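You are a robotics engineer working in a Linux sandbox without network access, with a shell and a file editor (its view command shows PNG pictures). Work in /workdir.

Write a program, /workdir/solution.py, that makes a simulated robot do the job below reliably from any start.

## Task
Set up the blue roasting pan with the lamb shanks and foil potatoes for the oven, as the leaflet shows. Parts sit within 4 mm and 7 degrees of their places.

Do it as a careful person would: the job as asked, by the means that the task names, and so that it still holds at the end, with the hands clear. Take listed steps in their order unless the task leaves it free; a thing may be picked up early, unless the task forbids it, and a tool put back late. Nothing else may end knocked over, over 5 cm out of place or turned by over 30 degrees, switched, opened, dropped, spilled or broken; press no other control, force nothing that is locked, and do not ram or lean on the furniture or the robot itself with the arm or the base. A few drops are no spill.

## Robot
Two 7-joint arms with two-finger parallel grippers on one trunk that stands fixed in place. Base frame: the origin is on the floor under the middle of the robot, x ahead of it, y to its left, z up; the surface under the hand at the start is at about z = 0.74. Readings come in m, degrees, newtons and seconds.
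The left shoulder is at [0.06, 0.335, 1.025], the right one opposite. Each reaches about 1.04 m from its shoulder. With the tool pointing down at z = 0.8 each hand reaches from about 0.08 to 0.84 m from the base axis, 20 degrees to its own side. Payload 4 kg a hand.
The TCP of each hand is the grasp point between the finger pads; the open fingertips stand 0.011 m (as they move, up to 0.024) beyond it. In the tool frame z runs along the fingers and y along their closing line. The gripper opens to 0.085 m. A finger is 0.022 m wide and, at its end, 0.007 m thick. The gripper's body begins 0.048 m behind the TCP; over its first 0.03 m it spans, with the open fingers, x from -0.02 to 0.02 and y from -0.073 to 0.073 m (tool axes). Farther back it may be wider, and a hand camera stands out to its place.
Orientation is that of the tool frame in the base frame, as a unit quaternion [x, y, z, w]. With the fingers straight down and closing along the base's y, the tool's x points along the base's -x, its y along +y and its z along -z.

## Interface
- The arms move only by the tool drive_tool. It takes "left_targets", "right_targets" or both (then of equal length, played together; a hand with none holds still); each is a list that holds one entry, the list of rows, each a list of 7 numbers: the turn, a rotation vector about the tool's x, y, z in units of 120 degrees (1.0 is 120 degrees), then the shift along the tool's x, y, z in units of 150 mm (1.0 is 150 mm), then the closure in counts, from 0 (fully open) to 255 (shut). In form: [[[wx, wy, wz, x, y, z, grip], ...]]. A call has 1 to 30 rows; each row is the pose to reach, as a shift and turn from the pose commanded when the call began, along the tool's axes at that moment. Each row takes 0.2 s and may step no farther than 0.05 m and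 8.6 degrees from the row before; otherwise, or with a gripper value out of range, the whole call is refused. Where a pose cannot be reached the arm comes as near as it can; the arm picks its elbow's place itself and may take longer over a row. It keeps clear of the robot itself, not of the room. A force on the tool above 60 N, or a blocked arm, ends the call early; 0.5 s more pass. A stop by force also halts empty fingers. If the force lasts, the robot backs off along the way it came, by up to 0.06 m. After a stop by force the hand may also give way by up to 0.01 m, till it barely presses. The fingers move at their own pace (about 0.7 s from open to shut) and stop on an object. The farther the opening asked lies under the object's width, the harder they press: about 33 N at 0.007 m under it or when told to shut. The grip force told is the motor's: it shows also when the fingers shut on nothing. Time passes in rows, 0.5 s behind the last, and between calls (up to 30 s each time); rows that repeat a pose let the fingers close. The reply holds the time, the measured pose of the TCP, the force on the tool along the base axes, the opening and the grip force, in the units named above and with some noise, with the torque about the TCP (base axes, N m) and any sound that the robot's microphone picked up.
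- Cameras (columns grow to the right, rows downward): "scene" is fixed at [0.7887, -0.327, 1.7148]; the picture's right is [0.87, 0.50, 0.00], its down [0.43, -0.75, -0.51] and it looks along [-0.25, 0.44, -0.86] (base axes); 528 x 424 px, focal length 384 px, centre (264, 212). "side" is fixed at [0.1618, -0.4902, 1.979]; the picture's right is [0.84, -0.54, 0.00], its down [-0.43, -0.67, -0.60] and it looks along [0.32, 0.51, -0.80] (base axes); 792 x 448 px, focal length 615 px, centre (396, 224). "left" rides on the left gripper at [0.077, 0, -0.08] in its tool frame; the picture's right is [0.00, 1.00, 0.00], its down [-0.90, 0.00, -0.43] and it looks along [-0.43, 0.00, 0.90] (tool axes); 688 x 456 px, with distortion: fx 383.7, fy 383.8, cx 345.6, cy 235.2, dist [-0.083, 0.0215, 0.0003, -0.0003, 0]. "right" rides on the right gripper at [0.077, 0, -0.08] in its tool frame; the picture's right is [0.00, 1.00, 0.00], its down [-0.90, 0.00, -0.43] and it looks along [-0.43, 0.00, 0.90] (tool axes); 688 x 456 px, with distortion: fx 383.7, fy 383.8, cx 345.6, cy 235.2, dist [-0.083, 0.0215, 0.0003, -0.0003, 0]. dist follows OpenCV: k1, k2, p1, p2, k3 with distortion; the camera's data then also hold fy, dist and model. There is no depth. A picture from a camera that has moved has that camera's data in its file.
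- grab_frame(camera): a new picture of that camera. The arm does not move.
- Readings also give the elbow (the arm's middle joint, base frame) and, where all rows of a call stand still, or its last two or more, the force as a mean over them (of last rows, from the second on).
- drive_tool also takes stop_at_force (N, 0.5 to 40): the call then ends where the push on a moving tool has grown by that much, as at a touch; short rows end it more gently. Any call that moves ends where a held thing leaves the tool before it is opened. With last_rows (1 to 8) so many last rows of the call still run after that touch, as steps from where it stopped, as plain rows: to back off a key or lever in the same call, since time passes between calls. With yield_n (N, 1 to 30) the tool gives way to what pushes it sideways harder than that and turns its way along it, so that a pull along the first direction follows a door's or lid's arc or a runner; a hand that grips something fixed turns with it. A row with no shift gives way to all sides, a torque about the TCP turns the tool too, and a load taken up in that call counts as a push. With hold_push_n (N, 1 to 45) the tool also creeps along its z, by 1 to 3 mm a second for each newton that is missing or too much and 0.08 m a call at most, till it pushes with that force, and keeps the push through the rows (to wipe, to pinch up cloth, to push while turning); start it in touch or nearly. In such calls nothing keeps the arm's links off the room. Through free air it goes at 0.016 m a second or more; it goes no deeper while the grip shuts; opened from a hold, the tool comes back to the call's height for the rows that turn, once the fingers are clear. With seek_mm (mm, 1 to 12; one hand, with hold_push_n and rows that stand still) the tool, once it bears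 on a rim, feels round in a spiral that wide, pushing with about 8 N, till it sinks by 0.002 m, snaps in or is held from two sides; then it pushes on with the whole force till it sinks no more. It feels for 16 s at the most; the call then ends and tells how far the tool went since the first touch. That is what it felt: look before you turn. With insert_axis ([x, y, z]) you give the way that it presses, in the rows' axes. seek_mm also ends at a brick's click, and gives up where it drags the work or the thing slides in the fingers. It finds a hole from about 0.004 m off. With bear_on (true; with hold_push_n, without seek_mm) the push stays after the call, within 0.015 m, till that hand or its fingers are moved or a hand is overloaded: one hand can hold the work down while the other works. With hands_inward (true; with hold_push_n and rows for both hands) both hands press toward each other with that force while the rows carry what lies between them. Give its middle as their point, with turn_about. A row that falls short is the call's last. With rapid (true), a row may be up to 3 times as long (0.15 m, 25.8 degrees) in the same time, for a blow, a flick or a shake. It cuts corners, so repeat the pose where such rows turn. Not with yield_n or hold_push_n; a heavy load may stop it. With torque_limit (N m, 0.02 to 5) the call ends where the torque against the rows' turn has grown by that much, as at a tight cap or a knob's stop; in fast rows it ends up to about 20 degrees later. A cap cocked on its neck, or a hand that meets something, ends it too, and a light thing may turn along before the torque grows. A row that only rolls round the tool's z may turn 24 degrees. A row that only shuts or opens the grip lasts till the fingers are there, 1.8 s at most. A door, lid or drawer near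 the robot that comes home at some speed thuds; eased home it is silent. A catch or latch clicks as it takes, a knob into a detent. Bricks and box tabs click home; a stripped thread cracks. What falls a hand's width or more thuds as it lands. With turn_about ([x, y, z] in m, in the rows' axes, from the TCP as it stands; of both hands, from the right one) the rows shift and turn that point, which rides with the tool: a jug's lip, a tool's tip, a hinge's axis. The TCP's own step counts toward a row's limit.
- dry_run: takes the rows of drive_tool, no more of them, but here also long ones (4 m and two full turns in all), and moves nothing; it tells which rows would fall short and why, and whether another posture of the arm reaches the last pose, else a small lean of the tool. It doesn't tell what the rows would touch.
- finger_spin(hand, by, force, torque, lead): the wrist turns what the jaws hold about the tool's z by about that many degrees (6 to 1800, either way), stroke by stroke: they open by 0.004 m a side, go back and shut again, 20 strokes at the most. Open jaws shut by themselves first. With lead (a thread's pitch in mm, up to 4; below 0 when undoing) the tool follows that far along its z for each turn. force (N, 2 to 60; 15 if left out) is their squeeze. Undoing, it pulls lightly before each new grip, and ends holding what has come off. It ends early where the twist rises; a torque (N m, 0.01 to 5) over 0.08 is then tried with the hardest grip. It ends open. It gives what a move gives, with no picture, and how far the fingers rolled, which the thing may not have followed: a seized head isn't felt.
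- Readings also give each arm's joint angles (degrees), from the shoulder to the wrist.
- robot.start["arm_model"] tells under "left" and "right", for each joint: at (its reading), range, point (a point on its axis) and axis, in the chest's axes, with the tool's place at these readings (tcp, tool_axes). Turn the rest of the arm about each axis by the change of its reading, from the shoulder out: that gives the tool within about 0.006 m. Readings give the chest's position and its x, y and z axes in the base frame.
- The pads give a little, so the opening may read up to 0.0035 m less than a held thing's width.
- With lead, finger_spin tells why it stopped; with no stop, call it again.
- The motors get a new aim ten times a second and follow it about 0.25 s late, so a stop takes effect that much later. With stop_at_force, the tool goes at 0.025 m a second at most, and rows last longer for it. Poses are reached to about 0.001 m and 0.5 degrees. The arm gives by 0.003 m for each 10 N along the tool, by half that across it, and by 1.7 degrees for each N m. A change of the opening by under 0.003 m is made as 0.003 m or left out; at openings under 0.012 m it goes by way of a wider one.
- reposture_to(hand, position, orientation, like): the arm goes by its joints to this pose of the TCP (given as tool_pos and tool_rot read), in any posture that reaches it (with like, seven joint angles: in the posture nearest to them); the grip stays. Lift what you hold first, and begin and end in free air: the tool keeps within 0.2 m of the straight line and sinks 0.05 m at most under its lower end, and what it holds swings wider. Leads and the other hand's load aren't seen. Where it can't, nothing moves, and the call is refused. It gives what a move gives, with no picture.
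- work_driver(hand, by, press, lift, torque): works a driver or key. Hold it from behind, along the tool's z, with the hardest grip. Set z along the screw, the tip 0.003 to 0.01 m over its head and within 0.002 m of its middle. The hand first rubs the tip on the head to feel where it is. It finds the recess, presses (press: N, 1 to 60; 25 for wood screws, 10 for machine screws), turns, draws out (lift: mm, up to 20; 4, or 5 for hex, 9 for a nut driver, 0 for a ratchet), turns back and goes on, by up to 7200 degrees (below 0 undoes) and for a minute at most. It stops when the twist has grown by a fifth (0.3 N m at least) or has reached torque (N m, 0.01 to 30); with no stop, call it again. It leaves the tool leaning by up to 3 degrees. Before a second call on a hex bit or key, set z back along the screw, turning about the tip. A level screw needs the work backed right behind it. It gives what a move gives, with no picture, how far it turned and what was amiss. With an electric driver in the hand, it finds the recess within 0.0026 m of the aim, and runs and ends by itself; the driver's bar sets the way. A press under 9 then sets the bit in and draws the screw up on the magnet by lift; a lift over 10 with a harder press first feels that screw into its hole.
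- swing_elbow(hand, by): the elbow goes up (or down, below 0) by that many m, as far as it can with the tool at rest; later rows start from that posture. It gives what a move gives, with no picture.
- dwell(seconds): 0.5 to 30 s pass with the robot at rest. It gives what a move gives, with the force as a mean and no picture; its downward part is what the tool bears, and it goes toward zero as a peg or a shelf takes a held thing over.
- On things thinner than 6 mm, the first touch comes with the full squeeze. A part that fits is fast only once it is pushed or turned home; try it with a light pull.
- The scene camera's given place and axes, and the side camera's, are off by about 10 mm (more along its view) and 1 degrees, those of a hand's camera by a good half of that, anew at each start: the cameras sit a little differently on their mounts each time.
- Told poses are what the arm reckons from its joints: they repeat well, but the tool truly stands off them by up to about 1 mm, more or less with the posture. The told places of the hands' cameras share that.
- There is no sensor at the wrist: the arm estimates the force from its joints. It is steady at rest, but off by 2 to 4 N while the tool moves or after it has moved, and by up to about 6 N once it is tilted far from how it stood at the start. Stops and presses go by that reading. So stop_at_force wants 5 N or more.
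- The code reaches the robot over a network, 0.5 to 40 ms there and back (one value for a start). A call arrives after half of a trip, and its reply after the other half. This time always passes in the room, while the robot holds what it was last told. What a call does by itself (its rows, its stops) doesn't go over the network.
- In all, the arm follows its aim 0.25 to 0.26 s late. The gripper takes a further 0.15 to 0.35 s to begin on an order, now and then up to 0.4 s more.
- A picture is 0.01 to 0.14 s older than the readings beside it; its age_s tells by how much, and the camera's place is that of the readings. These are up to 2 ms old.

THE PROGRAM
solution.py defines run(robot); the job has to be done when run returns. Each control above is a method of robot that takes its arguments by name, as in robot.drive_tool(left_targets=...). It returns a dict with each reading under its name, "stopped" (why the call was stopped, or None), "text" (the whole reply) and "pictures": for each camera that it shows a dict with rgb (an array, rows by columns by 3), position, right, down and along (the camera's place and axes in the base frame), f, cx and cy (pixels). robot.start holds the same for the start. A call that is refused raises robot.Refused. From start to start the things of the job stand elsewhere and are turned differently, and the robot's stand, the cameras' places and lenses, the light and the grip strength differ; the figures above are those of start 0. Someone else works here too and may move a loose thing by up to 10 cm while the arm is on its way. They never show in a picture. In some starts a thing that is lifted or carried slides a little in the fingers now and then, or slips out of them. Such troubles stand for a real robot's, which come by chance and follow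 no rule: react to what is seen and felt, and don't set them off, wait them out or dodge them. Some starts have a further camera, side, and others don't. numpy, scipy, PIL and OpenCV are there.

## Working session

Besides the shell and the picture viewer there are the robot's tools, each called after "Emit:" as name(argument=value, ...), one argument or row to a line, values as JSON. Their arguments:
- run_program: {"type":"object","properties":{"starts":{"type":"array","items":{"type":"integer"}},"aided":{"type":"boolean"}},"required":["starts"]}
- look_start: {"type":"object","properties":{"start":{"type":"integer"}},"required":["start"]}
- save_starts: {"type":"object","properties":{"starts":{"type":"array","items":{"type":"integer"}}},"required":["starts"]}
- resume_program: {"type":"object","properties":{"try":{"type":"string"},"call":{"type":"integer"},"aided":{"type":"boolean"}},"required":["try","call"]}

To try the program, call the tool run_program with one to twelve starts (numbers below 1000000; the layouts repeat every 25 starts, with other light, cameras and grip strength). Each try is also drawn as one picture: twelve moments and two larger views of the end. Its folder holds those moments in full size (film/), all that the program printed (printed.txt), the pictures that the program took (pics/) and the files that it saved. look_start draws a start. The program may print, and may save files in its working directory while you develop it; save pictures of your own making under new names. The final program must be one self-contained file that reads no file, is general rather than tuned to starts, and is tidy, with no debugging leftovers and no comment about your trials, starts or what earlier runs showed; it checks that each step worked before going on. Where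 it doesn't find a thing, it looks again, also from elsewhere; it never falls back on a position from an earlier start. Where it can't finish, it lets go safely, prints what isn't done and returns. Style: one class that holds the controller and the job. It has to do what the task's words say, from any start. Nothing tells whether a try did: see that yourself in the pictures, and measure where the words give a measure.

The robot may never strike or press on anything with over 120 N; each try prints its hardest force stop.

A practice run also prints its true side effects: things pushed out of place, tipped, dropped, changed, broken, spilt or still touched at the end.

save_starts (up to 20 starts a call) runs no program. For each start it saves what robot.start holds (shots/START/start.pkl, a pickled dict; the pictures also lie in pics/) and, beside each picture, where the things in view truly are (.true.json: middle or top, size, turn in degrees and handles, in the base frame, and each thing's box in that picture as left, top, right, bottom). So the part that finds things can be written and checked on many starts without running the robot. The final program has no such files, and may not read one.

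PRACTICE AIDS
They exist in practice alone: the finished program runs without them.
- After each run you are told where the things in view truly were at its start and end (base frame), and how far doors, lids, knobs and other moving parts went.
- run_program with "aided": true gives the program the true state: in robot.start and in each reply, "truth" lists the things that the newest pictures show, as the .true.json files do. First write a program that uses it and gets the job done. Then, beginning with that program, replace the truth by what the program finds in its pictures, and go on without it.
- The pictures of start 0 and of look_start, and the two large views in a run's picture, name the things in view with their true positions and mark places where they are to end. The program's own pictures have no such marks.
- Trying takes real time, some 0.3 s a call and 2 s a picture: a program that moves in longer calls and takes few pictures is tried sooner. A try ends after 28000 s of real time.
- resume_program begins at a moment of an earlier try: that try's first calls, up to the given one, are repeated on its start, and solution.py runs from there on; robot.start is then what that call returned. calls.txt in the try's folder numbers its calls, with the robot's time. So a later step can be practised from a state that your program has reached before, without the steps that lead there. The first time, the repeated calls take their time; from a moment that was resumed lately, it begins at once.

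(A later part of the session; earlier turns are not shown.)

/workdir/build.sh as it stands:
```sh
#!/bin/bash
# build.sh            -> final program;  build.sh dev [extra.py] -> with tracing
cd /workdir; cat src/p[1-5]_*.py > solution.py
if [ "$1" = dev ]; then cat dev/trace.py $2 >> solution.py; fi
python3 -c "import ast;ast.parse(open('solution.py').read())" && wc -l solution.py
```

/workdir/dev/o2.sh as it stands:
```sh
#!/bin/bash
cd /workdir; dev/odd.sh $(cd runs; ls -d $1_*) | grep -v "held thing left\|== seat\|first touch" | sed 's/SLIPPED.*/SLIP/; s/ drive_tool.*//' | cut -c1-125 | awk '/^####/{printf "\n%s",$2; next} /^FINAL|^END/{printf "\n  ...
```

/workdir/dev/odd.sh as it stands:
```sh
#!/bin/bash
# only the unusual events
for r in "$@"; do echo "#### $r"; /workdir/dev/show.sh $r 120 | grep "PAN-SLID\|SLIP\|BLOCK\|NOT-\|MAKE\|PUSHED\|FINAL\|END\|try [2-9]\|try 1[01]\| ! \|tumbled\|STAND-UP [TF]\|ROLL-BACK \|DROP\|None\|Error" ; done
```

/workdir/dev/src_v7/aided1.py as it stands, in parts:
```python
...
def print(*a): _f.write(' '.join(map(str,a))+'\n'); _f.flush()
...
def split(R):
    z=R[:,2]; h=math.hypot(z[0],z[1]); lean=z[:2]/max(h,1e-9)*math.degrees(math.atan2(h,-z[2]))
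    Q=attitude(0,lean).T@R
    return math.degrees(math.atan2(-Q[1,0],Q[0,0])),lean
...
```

```bash
cd /workdir; cat src/p5_job.py
```

```text
# ---------------------------------------------------------------- the job

class Stuck(Exception):
    """The job cannot go on."""


class RoastingJob:
    """Drives the left arm and its camera, keeps track of the parts, and works through the leaflet."""

    def __init__(self, robot):
        self.robot = robot
        self.reply = robot.start
        self.opening = OPEN
        self.leeway = BRUSH
        self.mount = np.eye(4)
        self.overview = []
        self.wood = self.pan = self.rim = self.top = self.bare = self.held = self.last_seen = None
        self.room = self.fixtures = [box((-1000, 2000), (-2000, 2000), (0, TABLE / MM))]
        self.seats = [Record(kind=kind, place=place, yaw=yaw, pose=None, part=None, tries=0)
                      for kind, place, yaw in SEATS]
        self.parts = [Record(kind=kind, pose=None, picture=None, failed=[], fallen=False)
                      for kind in KINDS for seat in self.seats if seat.kind == kind]

    def run(self):
        try:
            self.get_ready()
            self.calibrate()
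            self.survey()
            self.fill_seats()
            for _ in range(3):
                self.review()
                if not self.open_seats():
                    break
                self.fill_seats()
        except (Stuck, self.robot.Refused) as reason:
            print(f"Cannot go on: {reason}")
        finally:
            self.withdraw()
        for seat in self.open_seats():
            print(f"Not done: the {seat.kind} is not in its place at {seat.place[:2]} mm from the pan's middle.")
        if not self.open_seats():
            print("The pan is set up as the leaflet shows.")

    # ------------------------------------------------------------ moving

    def tool(self):
        pose = frame(self.reply["left_tool_pos"])
        pose[:3, :3] = Rotation.from_quat(self.reply["left_tool_rot"]).as_matrix()
        return pose

    def stance(self):
        """The tool's stance, with the yaw counted as the wrist is wound."""
        return stance_of(self.tool(), bearing(self.tool()[:3, 3]) - self.reply["left_joint angles"][6])

    def drive(self, poses, **options):
        back, rows = inverse(self.tool()), []
        self.last_seen = None
        for pose in poses:
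            turn = Rotation.from_matrix((back @ pose)[:3, :3]).as_rotvec(degrees=True)
            rows.append(np.r_[turn / 120, (back @ pose)[:3, 3] / 0.15, 255 * (1 - self.opening / OPEN)].tolist())
        self.reply = self.robot.drive_tool(left_targets=[rows], **options)
        return not self.reply["stopped"]

    def follow(self, stances, step, **options):
        """Goes through the stances; False if something stopped the arm on its way."""
        path = path_through([self.stance()] + stances, step)
        for first in range(0, len(path), 20):
            rows = path_through([self.stance()] + path[first:first + 20], step)
            if not self.drive([pose_of(stance) for stance in rows], **options):
                return False
        return True

    def move(self, goal, step=0.02, **options):
        return self.follow([eased(stance_of(goal, self.stance()[3]))], step, **options)

    def slide_through(self, poses, **options):
        self.follow([stance_of(pose, self.stance()[3]) for pose in poses], 4 * MM, **options)

    def set_fingers(self, opening):
        self.opening = opening
        self.drive([self.tool()])

    def travel(self, goal, load=None):
        """Goes up, across and down to the goal, by way of open space if the direct way is tight."""
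        start, end = self.stance(), eased(stance_of(goal, bearing(goal[:3, 3])))
        height = TABLE + 0.13 if load is None else max(start[2], end[2])
        up, over = (eased(np.r_[stance[:2], max(stance[2], height), stance[3:]]) for stance in (start, end))
        way = [up, over, end]
        if self.top:
            limits = [self.pan[0, 3], self.top.left - 0.17]
            detour = [np.r_[np.minimum(stance[:2], limits), stance[2:]] for stance in (up, over)]
            points = hand_points(OPEN) if load is None else np.vstack([hand_points(OPEN), load])
            gaps = [gap(apply(pose_of(stance), points), self.room) for stance in path_through([up, over], 0.03)]
            if min(gaps) < 0.02 and norm(up - over) > 0.05:
                way = [up, *detour, over, end]
        return self.follow(way, 0.04 if load is None else 0.025)

    def get_ready(self):
        """Parks the right arm, and brings the left one into a posture that serves the whole top."""
        self.robot.reposture_to(hand="right", position=[0.35, -0.42, 1.08], orientation=[1, 0, 0, 0],
                                like=[-15, 0, 0, 100, 0, 80, 15])
        pose = pose_of([0.5, SHOULDER[1], 1.08, 0, 18, 0])
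        self.reply = self.robot.reposture_to(hand="left", position=pose[:3, 3].tolist(), like=[0, 15, 0, 95, 0, 55, 0],
                                             orientation=Rotation.from_matrix(pose[:3, :3]).as_quat().tolist())

    def withdraw(self):
        try:
            if self.held:
                self.put_back(*self.held)
            self.travel(pose_of([0.45, SHOULDER[1], 1.05, 0, 10, 0]))
        except self.robot.Refused as reason:
            print(f"The arm stays where it is: {reason}")

    # ------------------------------------------------------------ looking

    def snap(self):
        self.reply = self.robot.dwell(seconds=0.5)
        shot = self.robot.grab_frame(camera="left")["pictures"]["left"]
        picture = develop(shot, self.tool(), min(self.reply["left_opening"], OPEN))
        picture.pose = picture.told @ self.mount
        return picture

    def look_at(self, target, distance=0.24, slant=(0, 0)):
        """A picture from straight above the target, or at a slant, as nearly as reach and room allow."""
        options = itertools.product((0, 30, -30, 60, -60, 90, -90), range(-30, 41, 10), range(-30, 31, 10))
        for turn, *more in sorted(options, key=lambda option: norm(option[1:]) + 0.12 * abs(option[0])):
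            yaw = bearing(target) + turn
            pose = aimed_at(target, distance, yaw, 25 * towards(yaw)[:2] + slant + more)
            if reachable(pose) and gap(apply(pose, hand_points(OPEN)), self.room) > 0.025:
                self.opening = OPEN
                self.travel(pose)
                break
        return self.snap()

    def look_round(self, offsets, distance):
        return [self.look_at(self.pan[:3, 3] + [x, y, 0], distance) for x, y in offsets]

    def calibrate(self):
        """Finds the pan, and on it both its exact place and how the camera sits on the hand."""
        pictures = []
        for x, y in FIRST_LOOKS:
            self.travel(pose_of([x, y, 1.1, 0, 28, 0]))
            pictures.append(self.snap())
            top = at_height(spread_over(range(400, 600, 10), range(0, 600, 10)), TABLE)
            self.wood = np.nanmedian(np.vstack([tones_at(picture, top) for picture in pictures]), axis=0)
            rough = pan_in(colour_map(pictures, self.wood, "blue", (0.35, 1.0, -0.2, 0.8), TABLE + 0.045))
            if rough is not None and self.measure_pan(rough, pictures):
                return
        raise Stuck("the pan is not to be seen")

    def measure_pan(self, rough, pictures):
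        for yaw, lean, distance in ((0, 25, 0.3), (-80, 12, 0.28), (80, 12, 0.28), (0, 0, 0.22)):
            self.travel(aimed_at(rough[:3, 3], distance, yaw, (lean, 0)))
            pictures.append(self.snap())
        fit = fit_outline(pictures[-5:], [PAN_LINING], PAN_WALLS,
                          lambda u, picture: inverse(nudged(picture.told, u[6:])) @ nudged(rough, u[:6]),
                          [0.01, 0.01, 0.001, 2, 0, 0, 0.006, 0.006, 0.009, 0.7, 0.7, 0.7], (30, 20, 10, 5),
                          swell=8 * MM, cue=BLUE_RIM)
        if fit.match < 0.5:
            return False
        self.mount = nudged(np.eye(4), fit.unknowns[6:])
        for picture in pictures:
            picture.pose = picture.told @ self.mount
        pan = moved_to(nudged(rough, fit.unknowns[:6]), [*nudged(rough, fit.unknowns[:6])[:2, 3], rough[2, 3]])

        def shows_frame(pose):
            return known_mean(np.array([likeness("blue", tones_at(picture, apply(pose, PAN_FRAME)) - self.wood)
                                        for picture in pictures]))

        self.set_pan(max(pan, pan @ frame(yaw=180), key=shows_frame))
        self.overview = pictures[-5:]
        self.rim, match = self.measure_rim(self.pan)
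        return match > CLEAR_RIM / 2 and apart(self.rim, self.pan) < 6 * MM

    def set_pan(self, pose):
        self.pan = pose
        self.room = self.fixtures + placed(pose, PAN_WALLS + PAN_HANDLES)
        for seat in self.seats:
            seat.pose = pose @ frame(np.array(seat.place) * MM, seat.yaw)

    def measure_rim(self, guess):
        """The pan's pose near a guess and how well it fits, from a look at its rim.

        A handle's edge may pass for the rim's, so the fit is begun from either side as well.
        """
        picture, finds = self.look_at(guess[:3, 3], 0.3), []
        for seed in (guess @ frame([0, y * MM, 0]) for y in (0, -17, 17)):
            fit = fit_outline([picture], PAN_TOP, PAN_TOP, lambda u, _: inverse(picture.pose) @ nudged(seed, u),
                              [0.01, 0.01, 0.002, 3, 0, 0], (40, 20, 10, 5), swell=8 * MM, cue=-BLUE_RIM)
            finds.append((nudged(seed, fit.unknowns * [1, 1, 0, 1, 0, 0]), fit.match))
        return max(finds, key=lambda find: find[1])

    def track_pan(self):
        """Checks where the pan stands. If it has slid, its seats and all that lies in it have gone along."""
        rim, match = self.measure_rim(self.rim)
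        if match < CLEAR_RIM:
            pictures = self.look_round(PAN_QUARTERS, 0.4)
            rough = pan_in(colour_map(pictures, self.wood, "blue", self.top.area, TABLE + 0.045))
            if rough is not None:
                rough = min(rough, rough @ frame(yaw=180), key=lambda pose: norm(pose - self.pan))
                rim, match = max((rim, match), self.measure_rim(rough), key=lambda find: find[1])
        if match < CLEAR_RIM / 2:
            raise Stuck("the pan is not to be seen")
        if norm(apply(rim, PAN_RIM.corners) - apply(self.rim, PAN_RIM.corners), axis=1).max() > SLID:
            slide, self.rim = rim @ inverse(self.rim), rim
            for part in self.others():
                if self.in_pan(part.pose):
                    part.pose = slide @ part.pose
            self.set_pan(slide @ self.pan)

    def measure_room(self):
        """Finds where the top ends: at its front edge, at the wall on the left, and at the leaflet behind the pan."""
        x, y = self.pan[:2, 3]
        front = x - 0.12 - end_of_top(self.overview, self.wood, np.array([x - 0.12, y, TABLE]), 180, 0.5, 0.6)
        left = y + 0.16 + end_of_top(self.overview, self.wood, np.array([x - 0.15, y + 0.16, TABLE]), 90, 0.5, 0.6)
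        back = x + 0.11 + end_of_top(self.overview, self.wood, np.array([x + 0.11, y + 0.03, TABLE]), 0, 0.16, 0.2)
        self.top = Record(front=front, left=left, right=y - 0.56, area=(front + 0.006, x + 0.345, y - 0.62, left))
        wall = box((0, 1500), ((left + WALL_GAP) / MM, 2000), (700, 2000))
        leaflet, far_corner = (solid([(back / MM + dx, side / MM, TABLE / MM + dz) for side in sides
                                      for dx, dz in ((-4, 0), (136, 270), (220, 0))])
                               for sides in ((y - 0.215, left), (y - 1.0, y - 0.51)))
        self.fixtures[1:] = [wall, leaflet, far_corner]
        self.set_pan(self.pan)

    def survey(self):
        """Looks over the top for the parts."""
        self.measure_room()
        self.overview += self.look_round(SURVEY, 0.4)
        self.measure_room()
        for part in self.parts:
            part.pose = self.recognise(part, self.overview, self.top.area, LIKELY)
        for part in self.parts:
            if part.pose is None:
                self.locate(part)
        seen, self.bare = (colour_map(self.overview, self.wood, "wood", self.top.area, TABLE, blockers)
                           for blockers in ((), solids_of(self.others())))
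        self.bare.cells[np.isfinite(seen.cells) & np.isnan(self.bare.cells)] = 1

    # ------------------------------------------------------------ finding and measuring

    def in_pan(self, pose, margin=0.0):
        return (np.abs(apply(inverse(self.pan), pose[:3, 3])[:2]) < np.array([0.107, 0.15]) + margin).all()

    def others(self, *parts):
        return [other for other in self.parts if other.pose is not None and not any(other is part for part in parts)]

    def obstacles(self, *parts):
        return self.room + solids_of(self.others(*parts))

    def lying(self, kind, pose, picture):
        """The pose, flat and at the height of what it lies on: the pan's floor, the rack, the board or the top."""
        if self.in_pan(pose):
            floor = PAN_FLOOR + (RACK_FLOOR if kind == "potato" and apply(inverse(self.pan), pose[:3, 3])[1] < 0 else 0)
        else:
            ring = at_height(oval(42, 42, 24) + pose[:2, 3], TABLE + BOARD)
            tone = tones_at(picture, ring) - self.wood
            floor = BOARD if np.nansum(likeness("red", tone)) > np.nansum(likeness("wood", tone)) else 0
        return resting(KINDS[kind], pose, TABLE + floor)

    def clash(self, kind, pose):
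        """How far a thing at this pose would reach through the top, the pan's floor or its wall."""
        corners = np.vstack([piece.corners for piece in placed(inverse(self.pan) @ pose, kind.solids)])
        outside = (np.abs(corners[:, :2]) - [0.105, 0.148]).max(axis=1)
        under = np.where(outside < 0, 0, -PAN_FLOOR) - corners[:, 2]
        low = outside[corners[:, 2] < 0.04]
        return max(under.max(), min(low.max(initial=0), -low.min(initial=0)))

    def measure(self, part, guess, pictures, tumbled=False, level=False):
        """The part's pose near a guess, and how well the pictures agree with it (0 to 1).

        With level, it keeps the height and tilt of the guess.
        """
        kind, foil = KINDS[part.kind], part.kind == "potato"
        if foil and not self.in_pan(guess):
            pose = None if tumbled else fit_foil(pictures[0], self.wood, guess)
            return (guess, 0.0) if pose is None else (pose, 0.9)
        units = [MM, MM, 0, 1, 0, 0] if level else [MM, MM, MM, 1, 1, 1]
        spread = np.array(kind.tumbled if tumbled else kind.spread) * units
        posture, blockers = posture_of(kind, guess), self.obstacles(part)[1:]
        fit = fit_outline(pictures, posture.edges, kind.solids,
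                          lambda u, picture: inverse(picture.pose) @ nudged_level(guess, u), spread,
                          (36, 22, 12, 6) if tumbled else (14, 6), blockers,
                          cue=DARK_RIM if foil else None, rim=posture is kind.side)
        pose = nudged_level(guess, fit.unknowns)
        colour = np.nan_to_num(colour_share(pictures[0], self.wood, kind, pose, blockers), nan=0.4)
< truncated lines 288-502 >
...way - 0.6 * MM:
            return None
        return self.plan(part, [seat.pose], ignoring=ignoring)

    def clearance(self, part, pose):
        return gap(apply(pose, surface(KINDS[part.kind].solids, 12 * MM)), self.obstacles(part)[1:], 0.07)

    def turn_to_go(self, part):
        """How far a shank has to be turned to point as the leaflet shows; the other parts fit either way round."""
        return 0 if KINDS[part.kind].stencil.twofold else wrap(heading(self.pan[:3, 0]) - heading(part.pose[:3, 0]))

    def bare_spots(self, part, turn=0):
        """The two nearest poses on the bare top at which a part, turned by so much, has room all round it."""
        wood = cv2.blur(np.nan_to_num(self.bare.cells).astype(np.float32), (9, 9)) > 0.5
        margins = cv2.distanceTransform(np.pad(wood, 1).astype(np.uint8), cv2.DIST_L2, 3)[1:-1, 1:-1] * CELL
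        kind, corner = KINDS[part.kind], np.array([self.bare.xs[0], self.bare.ys[0]])
        flat, points = resting(kind, frame(yaw=turn) @ part.pose, TABLE), surface(kind.solids, 12 * MM)

        def free(spot):
            cells = np.clip((apply(spot, points)[:, :2] - corner) // CELL, 0, np.array(wood.shape) - 1).astype(int)
            return margins[tuple(cells.T)].min() > 0.025 and self.clearance(part, spot) > 0.033

        places = itertools.product(np.arange(self.top.front + 0.14, self.pan[0, 3] + 0.05, 0.025),
                                   np.arange(self.top.right + 0.1, self.top.left - 0.12, 0.025), [flat[2, 3]])
        spots = [moved_to(flat, place) for place in places]
        spots = [spot for spot in spots if apart(spot, part.pose) > 0.06]
        return list(itertools.islice(filter(free, sorted(spots, key=lambda spot: apart(spot, part.pose))), 2))

    # ------------------------------------------------------------ handling

    def holding(self, plan):
        return self.reply["left_opening"] > 0.25 * plan.grip.width

    def firm(self, plan):
        """Whether the fingers still hold the part where it has the planned width."""
        return abs(self.reply["left_opening"] - plan.grip.width) < 0.002 + 0.1 * plan.grip.width

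    def back_off(self):
        self.move(self.tool() @ frame([0, 0, -HOVER]), step=0.012)

    def close_in(self, part, plan):
        """Brings the fingers to a part, unless a look from close by shows that it has been moved."""
        kind = KINDS[part.kind]
        self.opening = plan.opening
        self.travel(plan.pick @ frame([0, 0, -HOVER]))
        if angle_between(self.tool(), plan.pick) > 6:
            return False
        if kind.fitted or not self.in_pan(part.pose):
            picture = self.snap()
            pose, match = self.measure(part, part.pose, [picture])
            if match < LIKELY * kind.match or apart(pose, part.pose) > 9 * MM:
                return False
            part.pose = self.measure(part, part.pose, [part.picture, picture], level=True)[0]
            plan.pick = steadied(kind, part.pose) @ plan.hold
        self.move(plan.pick @ frame([0, 0, -0.04]))
        self.move(plan.pick, stop_at_force=10)
        return True

    def take(self, part, plan):
        if self.close_in(part, plan):
            if norm((self.tool() - plan.pick)[:3, 3]) < 4 * MM:
                self.set_fingers(0)
                if self.firm(plan):
                    self.held = part, plan
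                    return True
                self.set_fingers(plan.opening)
            self.back_off()
        part.failed.append(plan)
        return False

    def carry(self, part, plan, place):
        """Brings what the hand holds to above a place, higher if it dangles; False if it has slipped out."""
        load = apply(inverse(plan.hold), surface(KINDS[part.kind].solids, 12 * MM))

        def lifted(pose):
            height = TABLE + CARRY + (0 if self.firm(plan) else 0.06)
            return raised(pose, max(0, height - apply(pose, load)[:, 2].min()))

        for _ in range(4):
            arrived = self.move(lifted(self.tool())) and self.holding(plan) and self.travel(lifted(place), load)
            if arrived or not self.holding(plan):
                break
        return arrived and self.holding(plan)

    def lower(self, part, plan, place, drop=0):
        """Lowers what the hand holds until it bears, or to the drop above that; False if it stays too high."""
        def short():
            return self.tool()[2, 3] - place[2, 3]

        kind = KINDS[part.kind]
        bottom = raised(place, -2 * MM if kind.fitted else -6 * MM)
        arrived = self.move(raised(place, drop or 8 * MM), stop_at_force=8)
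        if drop:
            return short() < drop + 4 * MM
        if arrived:
            self.move(bottom, step=1.6 * MM, stop_at_force=6)
        if short() > 2.5 * MM and self.holding(plan):
            if not (kind.fitted and self.in_pan(place)):
                self.move(bottom, step=1.6 * MM, stop_at_force=7)
            elif short() < 9 * MM:
                down = (self.tool()[:3, :3].T @ [0, 0, -1]).tolist()
                self.drive([self.tool()] * 2, hold_push_n=12, seek_mm=4, insert_axis=down)
        if short() > 9 * MM:
            return False
        if not kind.fitted and self.holding(plan):
            # What has slid in leaning fingers bears early, and lies aside by a matching amount.
            slide = UP - place[2, 1] * place[:3, 1]
            aside = shifted(place, slide / slide[2] * short())
            self.drive([raised(self.tool(), 3 * MM), raised(aside, 3 * MM), raised(aside, 1.5 * MM)])
        return True

    def let_go(self, part, plan, opening):
        part.pose = self.tool() @ inverse(plan.hold)
        self.set_fingers(min(max(opening, self.reply["left_opening"] + 3.3 * MM), OPEN))
        self.held = None
        self.back_off()

    def put_back(self, part, plan):
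        """Sets what the hand holds down where it came from, or on the bare top if that was the pan."""
        spots = self.bare_spots(part) if self.in_pan(part.pose) else []
        place = shifted(plan.pick, (spots[0] - part.pose)[:3, 3]) if spots else plan.pick
        if self.carry(part, plan, place):
            self.lower(part, plan, place)
        self.let_go(part, plan, plan.opening)

    def check(self, part):
        """Looks what has come of handling a part."""
        self.track_pan()
        self.locate(part)

    def transfer(self, part, plan):
        """Lifts a part to its goal, and looks where it has come to lie."""
        if self.take(part, plan):
            above = self.carry(part, plan, plan.place) and self.firm(plan)
            if above and KINDS[part.kind].entry and self.in_pan(plan.goal):
                way = [plan.goal @ step @ inverse(plan.goal) @ plan.place for step in KINDS[part.kind].entry]
                self.slide_through(way, stop_at_force=12)
            if above and self.lower(part, plan, plan.place, plan.grip.drop) or not self.holding(plan):
                part.fallen |= not self.holding(plan)
                self.let_go(part, plan, plan.release)
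            else:
                part.failed.append(plan)
                self.put_back(part, plan)
                self.review()
        self.check(part)

    def draw(self, part, goals, grips, lift=1.5 * MM):
        """Moves a part to one of the goals, lifting it only a little; False if there is no room for that."""
        plan = self.plan(part, goals, grips)
        if plan is None:
            return False
        if self.take(part, plan):
            way = [raised(plan.pick, lift), raised(plan.place, lift), raised(plan.place, 0.5 * MM)]
            self.slide_through(way, stop_at_force=20)
            self.let_go(part, plan, plan.release)
        self.check(part)
        return True

    def nudge(self, part, seat):
        """Slides home a part that lies flat and just off its seat; False if it cannot be done."""
        kind = KINDS[part.kind]
        near = apart(part.pose, seat.pose) < 15 * MM and abs(part.pose - seat.pose)[2, 3] < 4 * MM
        return near and len(kind.pinches) > 0 and seat.tries % 4 > 0 and self.draw(part, [seat.pose], kind.pinches)

    def put_aside(self, part):
        """Moves a part to where it has room, and turns a shank a good part of its way.

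        One that cannot be carried off makes a short hop to where it has more room, or is nearer.
        """
        for turn in dict.fromkeys(np.clip(self.turn_to_go(part), -limit, limit) for limit in (90, 45, 0)):
            plan = self.plan(part, self.bare_spots(part, turn))
            if plan:
                self.transfer(part, plan)
                return True
        if not KINDS[part.kind].hops or self.in_pan(part.pose):
            return False
        ways = [[self.lying(part.kind, shifted(part.pose, distance * towards(angle)), part.picture)
                 for distance in (0.02, 0.045)] for angle in range(-180, 180, 45)]
        goals = [way[-1] for way in ways if min(self.clearance(part, pose) for pose in way) > -2 * MM]
        goals.sort(key=lambda goal: 0.4 * norm(goal[:3, 3] - SHOULDER) - self.clearance(part, goal))
        return any(self.draw(part, [goal], KINDS[part.kind].hops, HOP) for goal in goals[:3])

    def stand_up(self, part):
        """Rolls a thin part that lies flat on its side back on to its foot; False if there is no room for that."""
        kind = KINDS[part.kind]
        if posture_of(kind, part.pose) is kind or askew(kind, part.pose) > 4:
            return False
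        arc = kind.side.arc @ frame(yaw=heading(-part.pose[:3, 2]) - 90)[:3, :3].T
        plan = self.plan(part, [shifted(steadied(kind, part.pose), arc[-1] + [0, 0, 2 * MM])], kind.side.presses)
        if plan is None:
            return False
        if self.close_in(part, plan):
            if not self.move(raised(plan.pick, -5.5 * MM), step=1 * MM, stop_at_force=5):
                self.move(raised(self.tool(), -2.2 * MM))
            self.drive([shifted(self.tool(), shift) for shift in arc])
            self.back_off()
        self.check(part)
        return True

    def roll_back(self, part):
        """Rolls a fallen potato, step by step, on to its flat, on which level fingers find it widest.

        Where the fingers have no room for that, it is put aside first; False if neither can be done.
        """
        def leaning(lean):
            return part.pose @ frame(roll=lean) @ plan.hold

        def width(lean):
            self.set_fingers(plan.opening)
            self.move(leaning(lean))
            self.set_fingers(0)
            return self.reply["left_opening"]

        plan, leans, side = self.plan(part, [part.pose], GAUGE_GRIPS), (-16, 16), None
        if (plan is None or not all(reachable(leaning(lean)) for lean in leans)
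                or crowding(map(leaning, leans), plan.opening, self.obstacles(part), BRUSH) == np.inf):
            return self.put_aside(part)
        if self.close_in(part, plan):
            for _ in range(8):
                part.fallen = width(0) < WIDEST
                if not (part.fallen and self.firm(plan)):
                    break
                side = side or max(leans, key=width)
                width(side)
                way = [raised(leaning(side), 3 * MM), raised(leaning(-side), 3 * MM), raised(leaning(-side), MM)]
                self.slide_through(way, stop_at_force=20)
            self.let_go(part, plan, plan.opening)
        self.check(part)
        return True

    # ------------------------------------------------------------ the steps

    def fill_seats(self):
        while self.open_seats():
            self.work_on(self.open_seats()[0])

    def work_on(self, seat):
        """Makes one attempt at a seat: the nearest thing to do for it is done, and its outcome is measured."""
        seat.tries += 1
        if seat.tries > 20:
            raise Stuck(f"the {seat.kind} will not go into its place")
        loose = [part for part in self.parts if part.kind == seat.kind and not self.seat_of(part)]
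        part = min(loose, key=lambda part: (not self.in_pan(part.pose), apart(part.pose, seat.pose)))
        if len(loose) > 1 and not self.in_pan(part.pose):
            part = self.easiest(loose, seat)
        if self.last_seen is not part:
            self.locate(part)
        if self.seat_of(part):
            return
        if KINDS[part.kind].fitted and tilt(part.pose) > 6 and (self.stand_up(part) or self.put_aside(part)):
            return
        if part.kind == "potato" and part.fallen and seat.tries < 7 and self.roll_back(part):
            return
        if not self.nudge(part, seat):
            plan = self.plan_into(part, seat)
            if plan:
                self.transfer(part, plan)
            elif not self.make_way(part, seat):
                self.leeway += MM
                self.last_seen = None
                return
        self.leeway = BRUSH

    def easiest(self, parts, seat):
        """The part to take next: the one nearest to the wall, unless another is much easier to take."""
        parts = sorted(parts, key=lambda part: -part.pose[1, 3])
        costs = []
        for part in parts:
            plan = self.plan_into(part, seat)
            costs.append(plan.cost if plan else 1000 + 100 * len(part.failed) + part.pose[1, 3])
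            if costs[-1] < 130:
                break
        return parts[np.argmin(costs)]

    def make_way(self, part, seat):
        """Moves a part to where it is easier to take, or else moves what is in the way; False if nothing can be."""
        spots, ideal = self.bare_spots(part), self.bare_spots(part, self.turn_to_go(part))
        stand_ins = [Record(kind=part.kind, pose=spot, failed=[]) for spot in ideal]
        if any(self.plan_into(stand_in, seat, [part]) for stand_in in stand_ins):
            if self.put_aside(part):
                return True

            def freed(others):
                return self.plan(part, spots, ignoring=others)
        else:
            def freed(others):
                return self.plan_into((stand_ins + [part])[0], seat, others + [part])

        def distance(other):
            return min(apart(other.pose, part.pose), apart(other.pose, seat.pose))

        near = [other for other in self.others(part)
                if distance(other) < 0.18 and not (KINDS[other.kind].fitted and self.seat_of(other))]
        near.sort(key=lambda other: (self.seat_of(other) is not None, distance(other)))
        for other in [other for other in near if freed([other])] or (near if freed(near) else []):
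            self.locate(other)
            if self.put_aside(other):
                return True
        return False

    def review(self):
        """Looks at both halves of the pan once more; a part that has shifted loses its seat."""
        self.track_pan()
        for y in (0.076, -0.077):
            self.refresh(self.look_at(apply(self.pan, [0, y, 0.028])), self.parts)


def run(robot):
    RoastingJob(robot).run()
```

```bash
cd /workdir; cat > dev/sheet.py <<'E'
import sys,glob,cv2,numpy as np,os
run,t0,t1,out=sys.argv[1],float(sys.argv[2]),float(sys.argv[3]),sys.argv[4]
ts=[float(l.split()[1]) for l in open(f'runs/{run}/calls.txt') if 'grab_frame' in l]
fs=[f for f in sorted(glob.glob(f'runs/{run}/pics/*_left.png')) if not os.path.basename(f).startswith('000_')]
ims=[]
for t,f in zip(ts,fs):
    if t0<=t<=t1:
        im=cv2.resize(cv2.imread(f),(258,171),interpolation=cv2.INTER_AREA)
        cv2.putText(im,f'{t:.0f}',(3,14),0,0.5,(0,255,255),1); ims.append(im)
while len(ims)%6: ims.append(np.zeros_like(ims[0]))
cv2.imwrite(out,np.vstack([np.hstack(ims[i:i+6]) for i in range(0,len(ims),6)]))
print(len(ts),len(fs),len(ims))
E
timeout 60 python3 dev/sheet.py 041_start723 185 470 view/s723.png; timeout 60 python3 dev/sheet.py 041_start704 270 600 view/s704.png; timeout 60 python3 dev/sheet.py 041_start712 70 600 view/s712.png
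```

```text
85 85 36
70 70 42
77 77 66
```

View /workdir/view/s723.png

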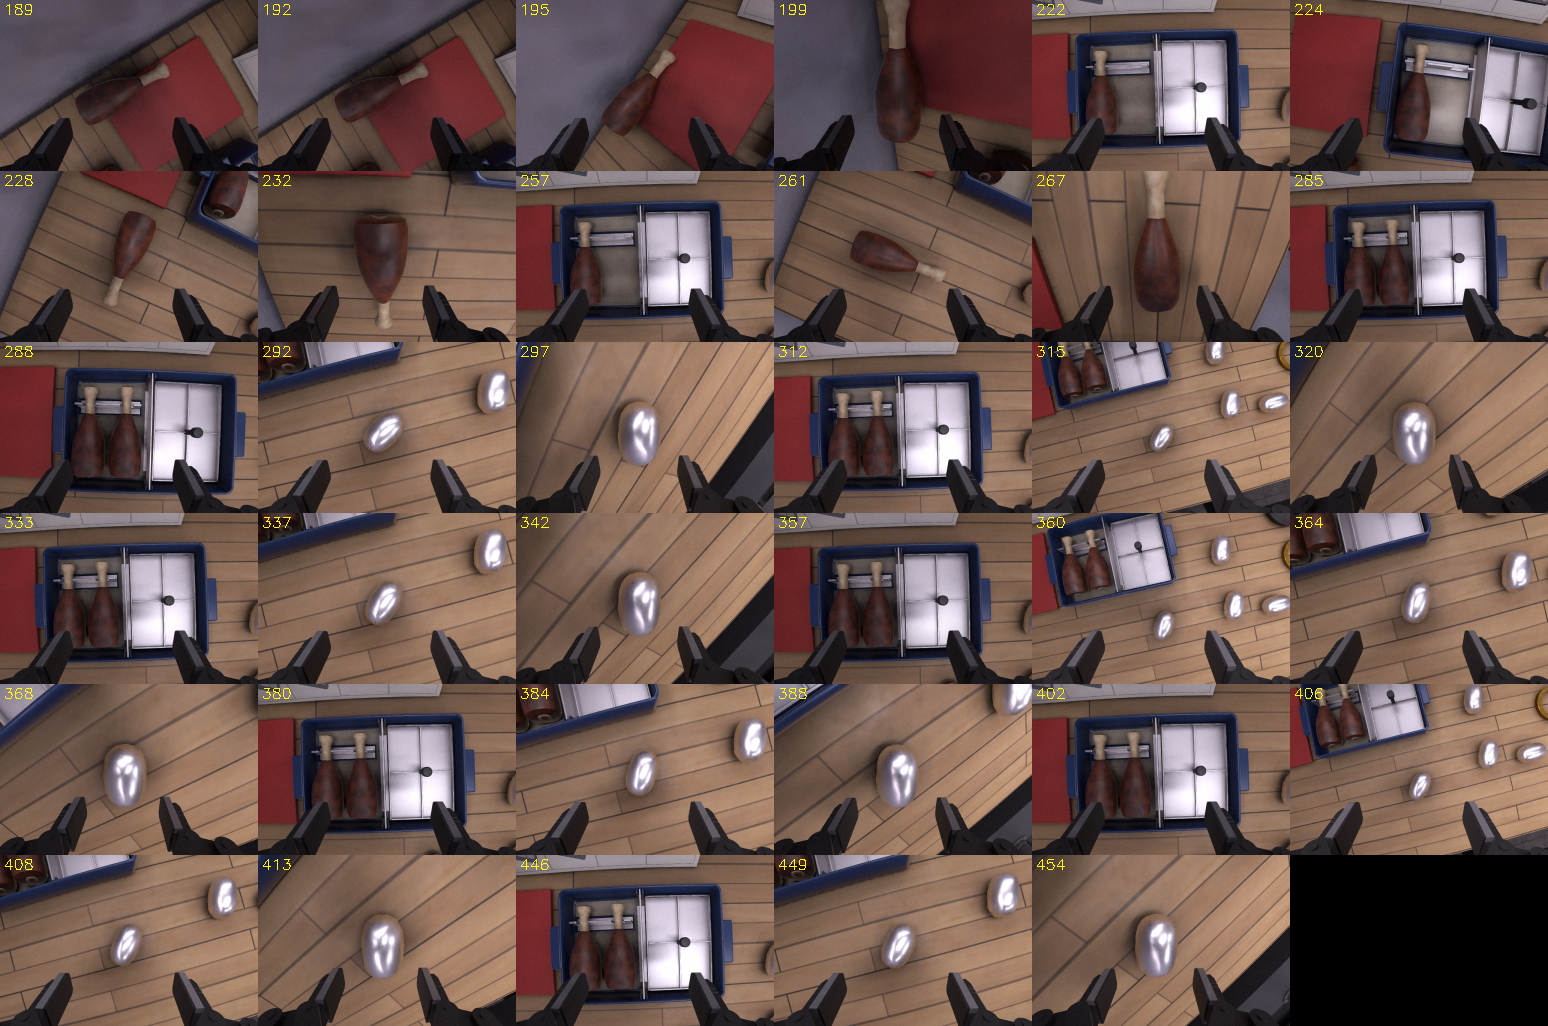

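View /workdir/view/s704.png

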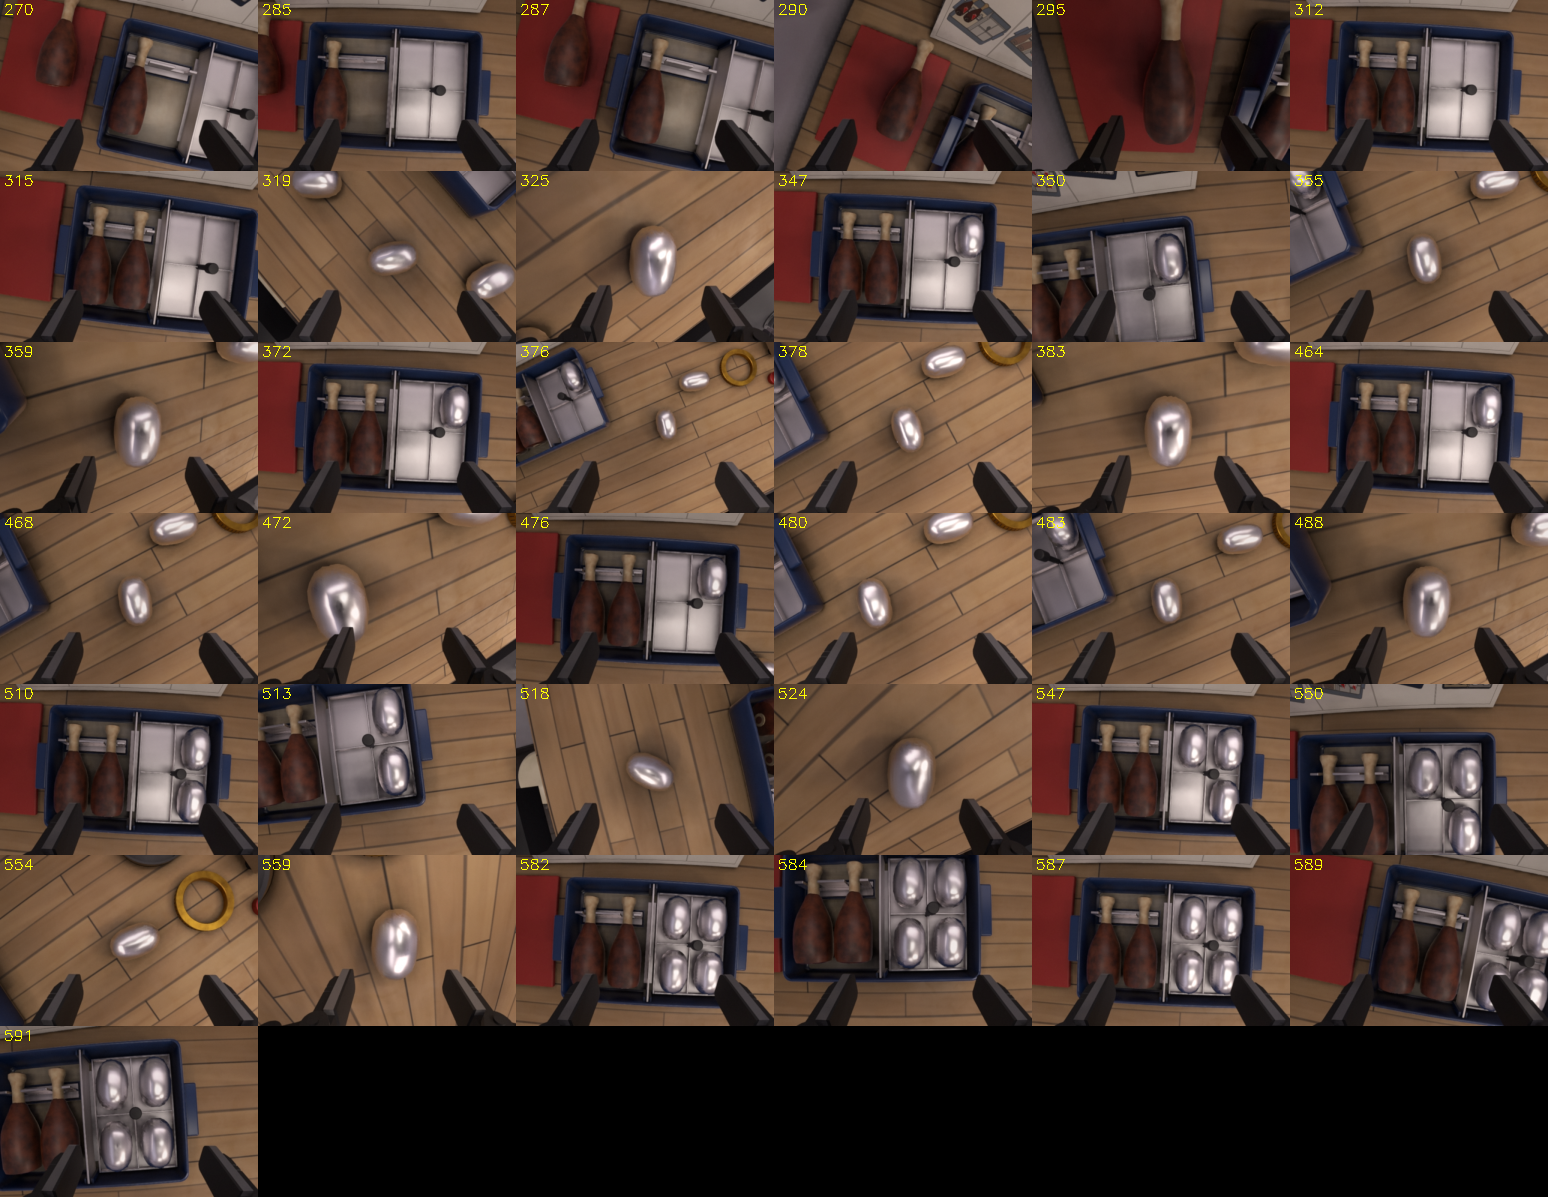

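```bash
cd /workdir; cp solution.py dev/final_clean.py; md5sum solution.py; ./build.sh dev
```

```text
d37d31975c15cf00b0e88a68be1c49e7  solution.py
1706 solution.py
```

Emit:
run_program(
  starts=[723,704,712],
  aided=true,
)

```text
start 723: the program ran to its end; ended at 456 s after 290 calls; force stops 0; side effects: none; picture: runs/042_start723/film.png
truly, at the start (base frame, m): pan divider middle [0.587, 0.306, 0.762], turned 5.0 degrees; bone rest middle [0.522, 0.391, 0.761], turned 100.0 degrees; potato rack middle [0.87, -0.007, 0.768], turned 90.0 degrees; lamb shank middle [0.509, 0.537, 0.769], turned -177.0 degrees; lamb shank middle [0.683, 0.672, 0.779], turned -5.0 degrees; foil-wrapped potato middle [0.505, 0.226, 0.764], turned 121.0 degrees; foil-wrapped potato middle [0.504, -0.102, 0.764], turned -87.0 degrees; foil-wrapped potato middle [0.685, 0.023, 0.764], turned 163.0 degrees; foil-wrapped potato middle [0.528, 0.021, 0.764], turned 160.0 degrees; flame ring middle [0.63, -0.22, 0.746], turned -90.0 degrees; gas knob middle [0.563, -0.31, 0.752], turned -90.0 degrees; gas jet middle [0.565, -0.37, 0.749], turned -90.0 degrees; spill dish middle [0.786, -0.213, 0.749], turned -90.0 degrees; blue roasting pan middle [0.73, 0.315, 0.766], turned -90.0 degrees
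truly, at the end (base frame, m): pan divider middle [0.73, 0.315, 0.767], turned 90.0 degrees; bone rest middle [0.776, 0.391, 0.766], turned -90.0 degrees; potato rack middle [0.731, 0.237, 0.773], turned 90.0 degrees; lamb shank middle [0.731, 0.358, 0.774], turned 0.0 degrees; lamb shank middle [0.73, 0.424, 0.774], turned 1.0 degrees; foil-wrapped potato middle [0.778, 0.204, 0.773], turned -179.0 degrees; foil-wrapped potato middle [0.683, 0.271, 0.773], turned -3.0 degrees; foil-wrapped potato middle [0.682, 0.204, 0.773], turned 180.0 degrees; foil-wrapped potato middle [0.779, 0.272, 0.773], turned -179.0 degrees; gas jet middle [0.565, -0.37, 0.749], turned -90.0 degrees; inner crown middle [0.563, -0.497, 0.748], turned -90.0 degrees; blue roasting pan middle [0.73, 0.315, 0.766], turned -90.0 degrees; gas knob middle [0.563, -0.31, 0.752], turned -90.0 degrees; flame cap middle [0.558, -0.583, 0.747], turned -90.0 degrees
The pan is set up as the leaflet shows.

start 704: the program ran to its end; ended at 502 s after 334 calls; force stops 0; side effects: none; picture: runs/042_start704/film.png
truly, at the start (base frame, m): pan divider middle [0.511, 0.348, 0.762], turned 179.0 degrees; bone rest middle [0.542, 0.655, 0.761], turned -97.0 degrees; potato rack middle [0.884, 0.051, 0.768], turned -127.0 degrees; lamb shank middle [0.694, 0.693, 0.779], turned 4.0 degrees; lamb shank middle [0.734, 0.611, 0.779], turned 2.0 degrees; foil-wrapped potato middle [0.412, 0.434, 0.764], turned 140.0 degrees; foil-wrapped potato middle [0.591, -0.031, 0.764], turned -102.0 degrees; foil-wrapped potato middle [0.521, 0.127, 0.764], turned -12.0 degrees; foil-wrapped potato middle [0.424, 0.259, 0.764], turned 151.0 degrees; red meat board middle [0.693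, 0.647, 0.745], turned -90.0 degrees; flame ring middle [0.58, -0.17, 0.746], turned -90.0 degrees
truly, at the end (base frame, m): pan divider middle [0.681, 0.365, 0.767], turned 90.0 degrees; bone rest middle [0.726, 0.441, 0.766], turned -90.0 degrees; potato rack middle [0.68, 0.287, 0.773], turned -90.0 degrees; lamb shank middle [0.681, 0.407, 0.774], turned -1.0 degrees; lamb shank middle [0.68, 0.474, 0.774], turned 0.0 degrees; foil-wrapped potato middle [0.729, 0.32, 0.773], turned 178.0 degrees; foil-wrapped potato middle [0.632, 0.32, 0.773], turned -1.0 degrees; foil-wrapped potato middle [0.633, 0.254, 0.773], turned 1.0 degrees; foil-wrapped potato middle [0.729, 0.253, 0.773], turned 180.0 degrees; blue roasting pan middle [0.68, 0.365, 0.766], turned -90.0 degrees; gas jet middle [0.515, -0.32, 0.749], turned -90.0 degrees; gas knob middle [0.513, -0.26, 0.752], turned -90.0 degrees
The pan is set up as the leaflet shows.

start 712: the program ran to its end; ended at 504 s after 343 calls; force stops 0; side effects: none; picture: runs/042_start712/film.png
truly, at the start (base frame, m): pan divider middle [0.416, 0.412, 0.762], turned -86.0 degrees; bone rest middle [0.355, 0.621, 0.761], turned -99.0 degrees; potato rack middle [0.846, 0.107, 0.768], turned 15.0 degrees; lamb shank middle [0.673, 0.783, 0.779], turned 177.0 degrees; lamb shank middle [0.678, 0.668, 0.779], turned -5.0 degrees; foil-wrapped potato middle [0.597, 0.113, 0.764], turned -179.0 degrees; foil-wrapped potato middle [0.406, 0.145, 0.764], turned 143.0 degrees; foil-wrapped potato middle [0.49, 0.334, 0.764], turned -77.0 degrees; foil-wrapped potato middle [0.626, 0.032, 0.764], turned 178.0 degrees; flame cap middle [0.508, -0.483, 0.747], turned -90.0 degrees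; inner crown middle [0.513, -0.397, 0.748], turned -90.0 degrees; pot support middle [0.569, -0.629, 0.787], turned -90.0 degrees; pot support middle [0.615, -0.629, 0.787], turned -90.0 degrees; ring cover middle [0.616, -0.515, 0.746], turned -90.0 degrees; pot support middle [0.661, -0.629, 0.787], turned -90.0 degrees; gas ring body middle [0.702, -0.325, 0.778], turned -90.0 degrees
truly, at the end (base frame, m): pan divider middle [0.681, 0.415, 0.767], turned -90.0 degrees; bone rest middle [0.726, 0.49, 0.766], turned -90.0 degrees; potato rack middle [0.679, 0.337, 0.773], turned 90.0 degrees; lamb shank middle [0.681, 0.458, 0.774], turned 0.0 degrees; lamb shank middle [0.68, 0.524, 0.774], turned 0.0 degrees; foil-wrapped potato middle [0.727, 0.371, 0.773], turned -176.0 degrees; foil-wrapped potato middle [0.631, 0.304, 0.773], turned 178.0 degrees; foil-wrapped potato middle [0.727, 0.304, 0.773], turned 179.0 degrees; foil-wrapped potato middle [0.631, 0.372, 0.773], turned -179.0 degrees; blue roasting pan middle [0.68, 0.415, 0.766], turned -90.0 degrees; gas jet middle [0.515, -0.27, 0.749], turned -90.0 degrees; gas knob middle [0.513, -0.21, 0.752], turned -90.0 degrees
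The pan is set up as the leaflet shows.
```

```bash
cd /workdir; ./build.sh; md5sum solution.py; dev/o2.sh 042; grep -n -i "slip\|left the\|held thing" runs/042_start723/printed.txt | cut -c1-260 | head -20
```

```text
1611 solution.py
d37d31975c15cf00b0e88a68be1c49e7  solution.py

042_start704 | 49 SLIP |212 NOT-TAKEN 0.068 T [71.2 43.5 -51.2] 2 tilt 0
   FINAL div(1,0) res(-0,0) rac(0,-1) sha(0,-0) sha(1,-1) pot(1,-2) pot(1,-1) pot(1,-1) pot(-0,-1)
   END t 502.2 calls 334 pics 68 open 0 tries [2, 1, 1, 2, 1, 2, 3, 3, 1]
042_start712 | 93 SLIP |110 PAN-SLID [0.1 -1.] 0.15 T [0.8 1.6 21.] 0 tilt 0 |119 tumbled rack0 [0.8 -121. 76.3] 165.9 T [-0.8 -0.9 -1.3] 0 tilt 0 |134 PAN-SLID [0.2 1.3] -0.12 T [0.6 0.4 21.] 0 tilt 0 |162 MAKE-WAY shank1 |172 BLOCKED [1.4 0.8 32.1] [-2.3, -1.9, 11.0] 0.0 T [-2.7 -16. -1.] -0 tilt 1 |243 SLIP |270 ROLL-BACK True fallen False T [-1.1 -0.4 0.] -1 tilt 0 |304 PUSHED potato (48, -110, 28) [0. -2. 0.]
   FINAL div(1,0) res(-0,-1) rac(-1,-1) sha(0,0) sha(1,0) pot(-1,-1) pot(-1,-1) pot(-1,0) pot(-1,1)
   END t 504.1 calls 343 pics 72 open 0 tries [1, 1, 2, 1, 2, 2, 3, 1, 1]
042_start723 | ! 76 stopped in row 2 : it sank and bears again, or is held from two sides |130 MAKE-WAY shank2 |251 PUSHED potato (48, -110, 28) [0. -2. 0.]
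   FINAL div(0,0) res(0,0) rac(1,-1) sha(0,-0) sha(1,-0) pot(0,-1) pot(0,-1) pot(1,1) pot(1,0)
   END t 455.7 calls 290 pics 58 open 0 tries [1, 1, 1, 1, 2, 2, 1, 2, 1]
```

```bash
cd /workdir; awk '$2>=296 && $2<=313 || $2>=341 && $2<=358 || $2>=387 && $2<=403' runs/041_start723/calls.txt | tr '\n' ';'; echo; grep -n "fallen" src/*.py; cat > solution.py <<'E'
def run(robot):
    print(robot.start["text"][:900])
E
```

```text
177 296.7 s dwell;178 296.7 s grab_frame;179 297.5 s drive_tool;180 299.7 s drive_tool;181 301.5 s drive_tool;182 303.0 s drive_tool;183 304.2 s drive_tool;184 305.7 s drive_tool;185 307.2 s drive_tool;186 310.6 s drive_tool;187 311.6 s dwell;188 311.7 s grab_frame;208 341.1 s drive_tool;209 342.1 s dwell;210 342.2 s grab_frame;211 343.0 s drive_tool;212 345.2 s drive_tool;213 347.1 s drive_tool;214 348.4 s drive_tool;215 349.7 s drive_tool;216 350.9 s drive_tool;217 352.4 s drive_tool;218 353.9 s drive_tool;219 356.3 s drive_tool;220 357.3 s dwell;221 357.4 s grab_frame;244 387.0 s drive_tool;245 388.0 s dwell;246 388.1 s grab_frame;247 388.8 s drive_tool;248 391.0 s drive_tool;249 392.8 s drive_tool;250 394.2 s drive_tool;251 394.7 s drive_tool;252 395.8 s drive_tool;253 397.2 s drive_tool;254 398.7 s drive_tool;255 401.1 s drive_tool;256 402.1 s dwell;257 402.1 s grab_frame;
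src/p2_shapes.py:110:    """How a thin part lies when it has fallen over. Its foot is given by its half width, bottom and top.
src/p5_job.py:23:        self.parts = [Record(kind=kind, pose=None, picture=None, failed=[], fallen=False)
src/p5_job.py:640:                part.fallen |= not self.holding(plan)
src/p5_job.py:702:        """Rolls a fallen potato, step by step, on to its flat, on which level fingers find it widest.
src/p5_job.py:721:                part.fallen = width(0) < WIDEST
src/p5_job.py:722:                if not (part.fallen and self.firm(plan)):
src/p5_job.py:753:        if part.kind == "potato" and part.fallen and seat.tries < 7 and self.roll_back(part):
```

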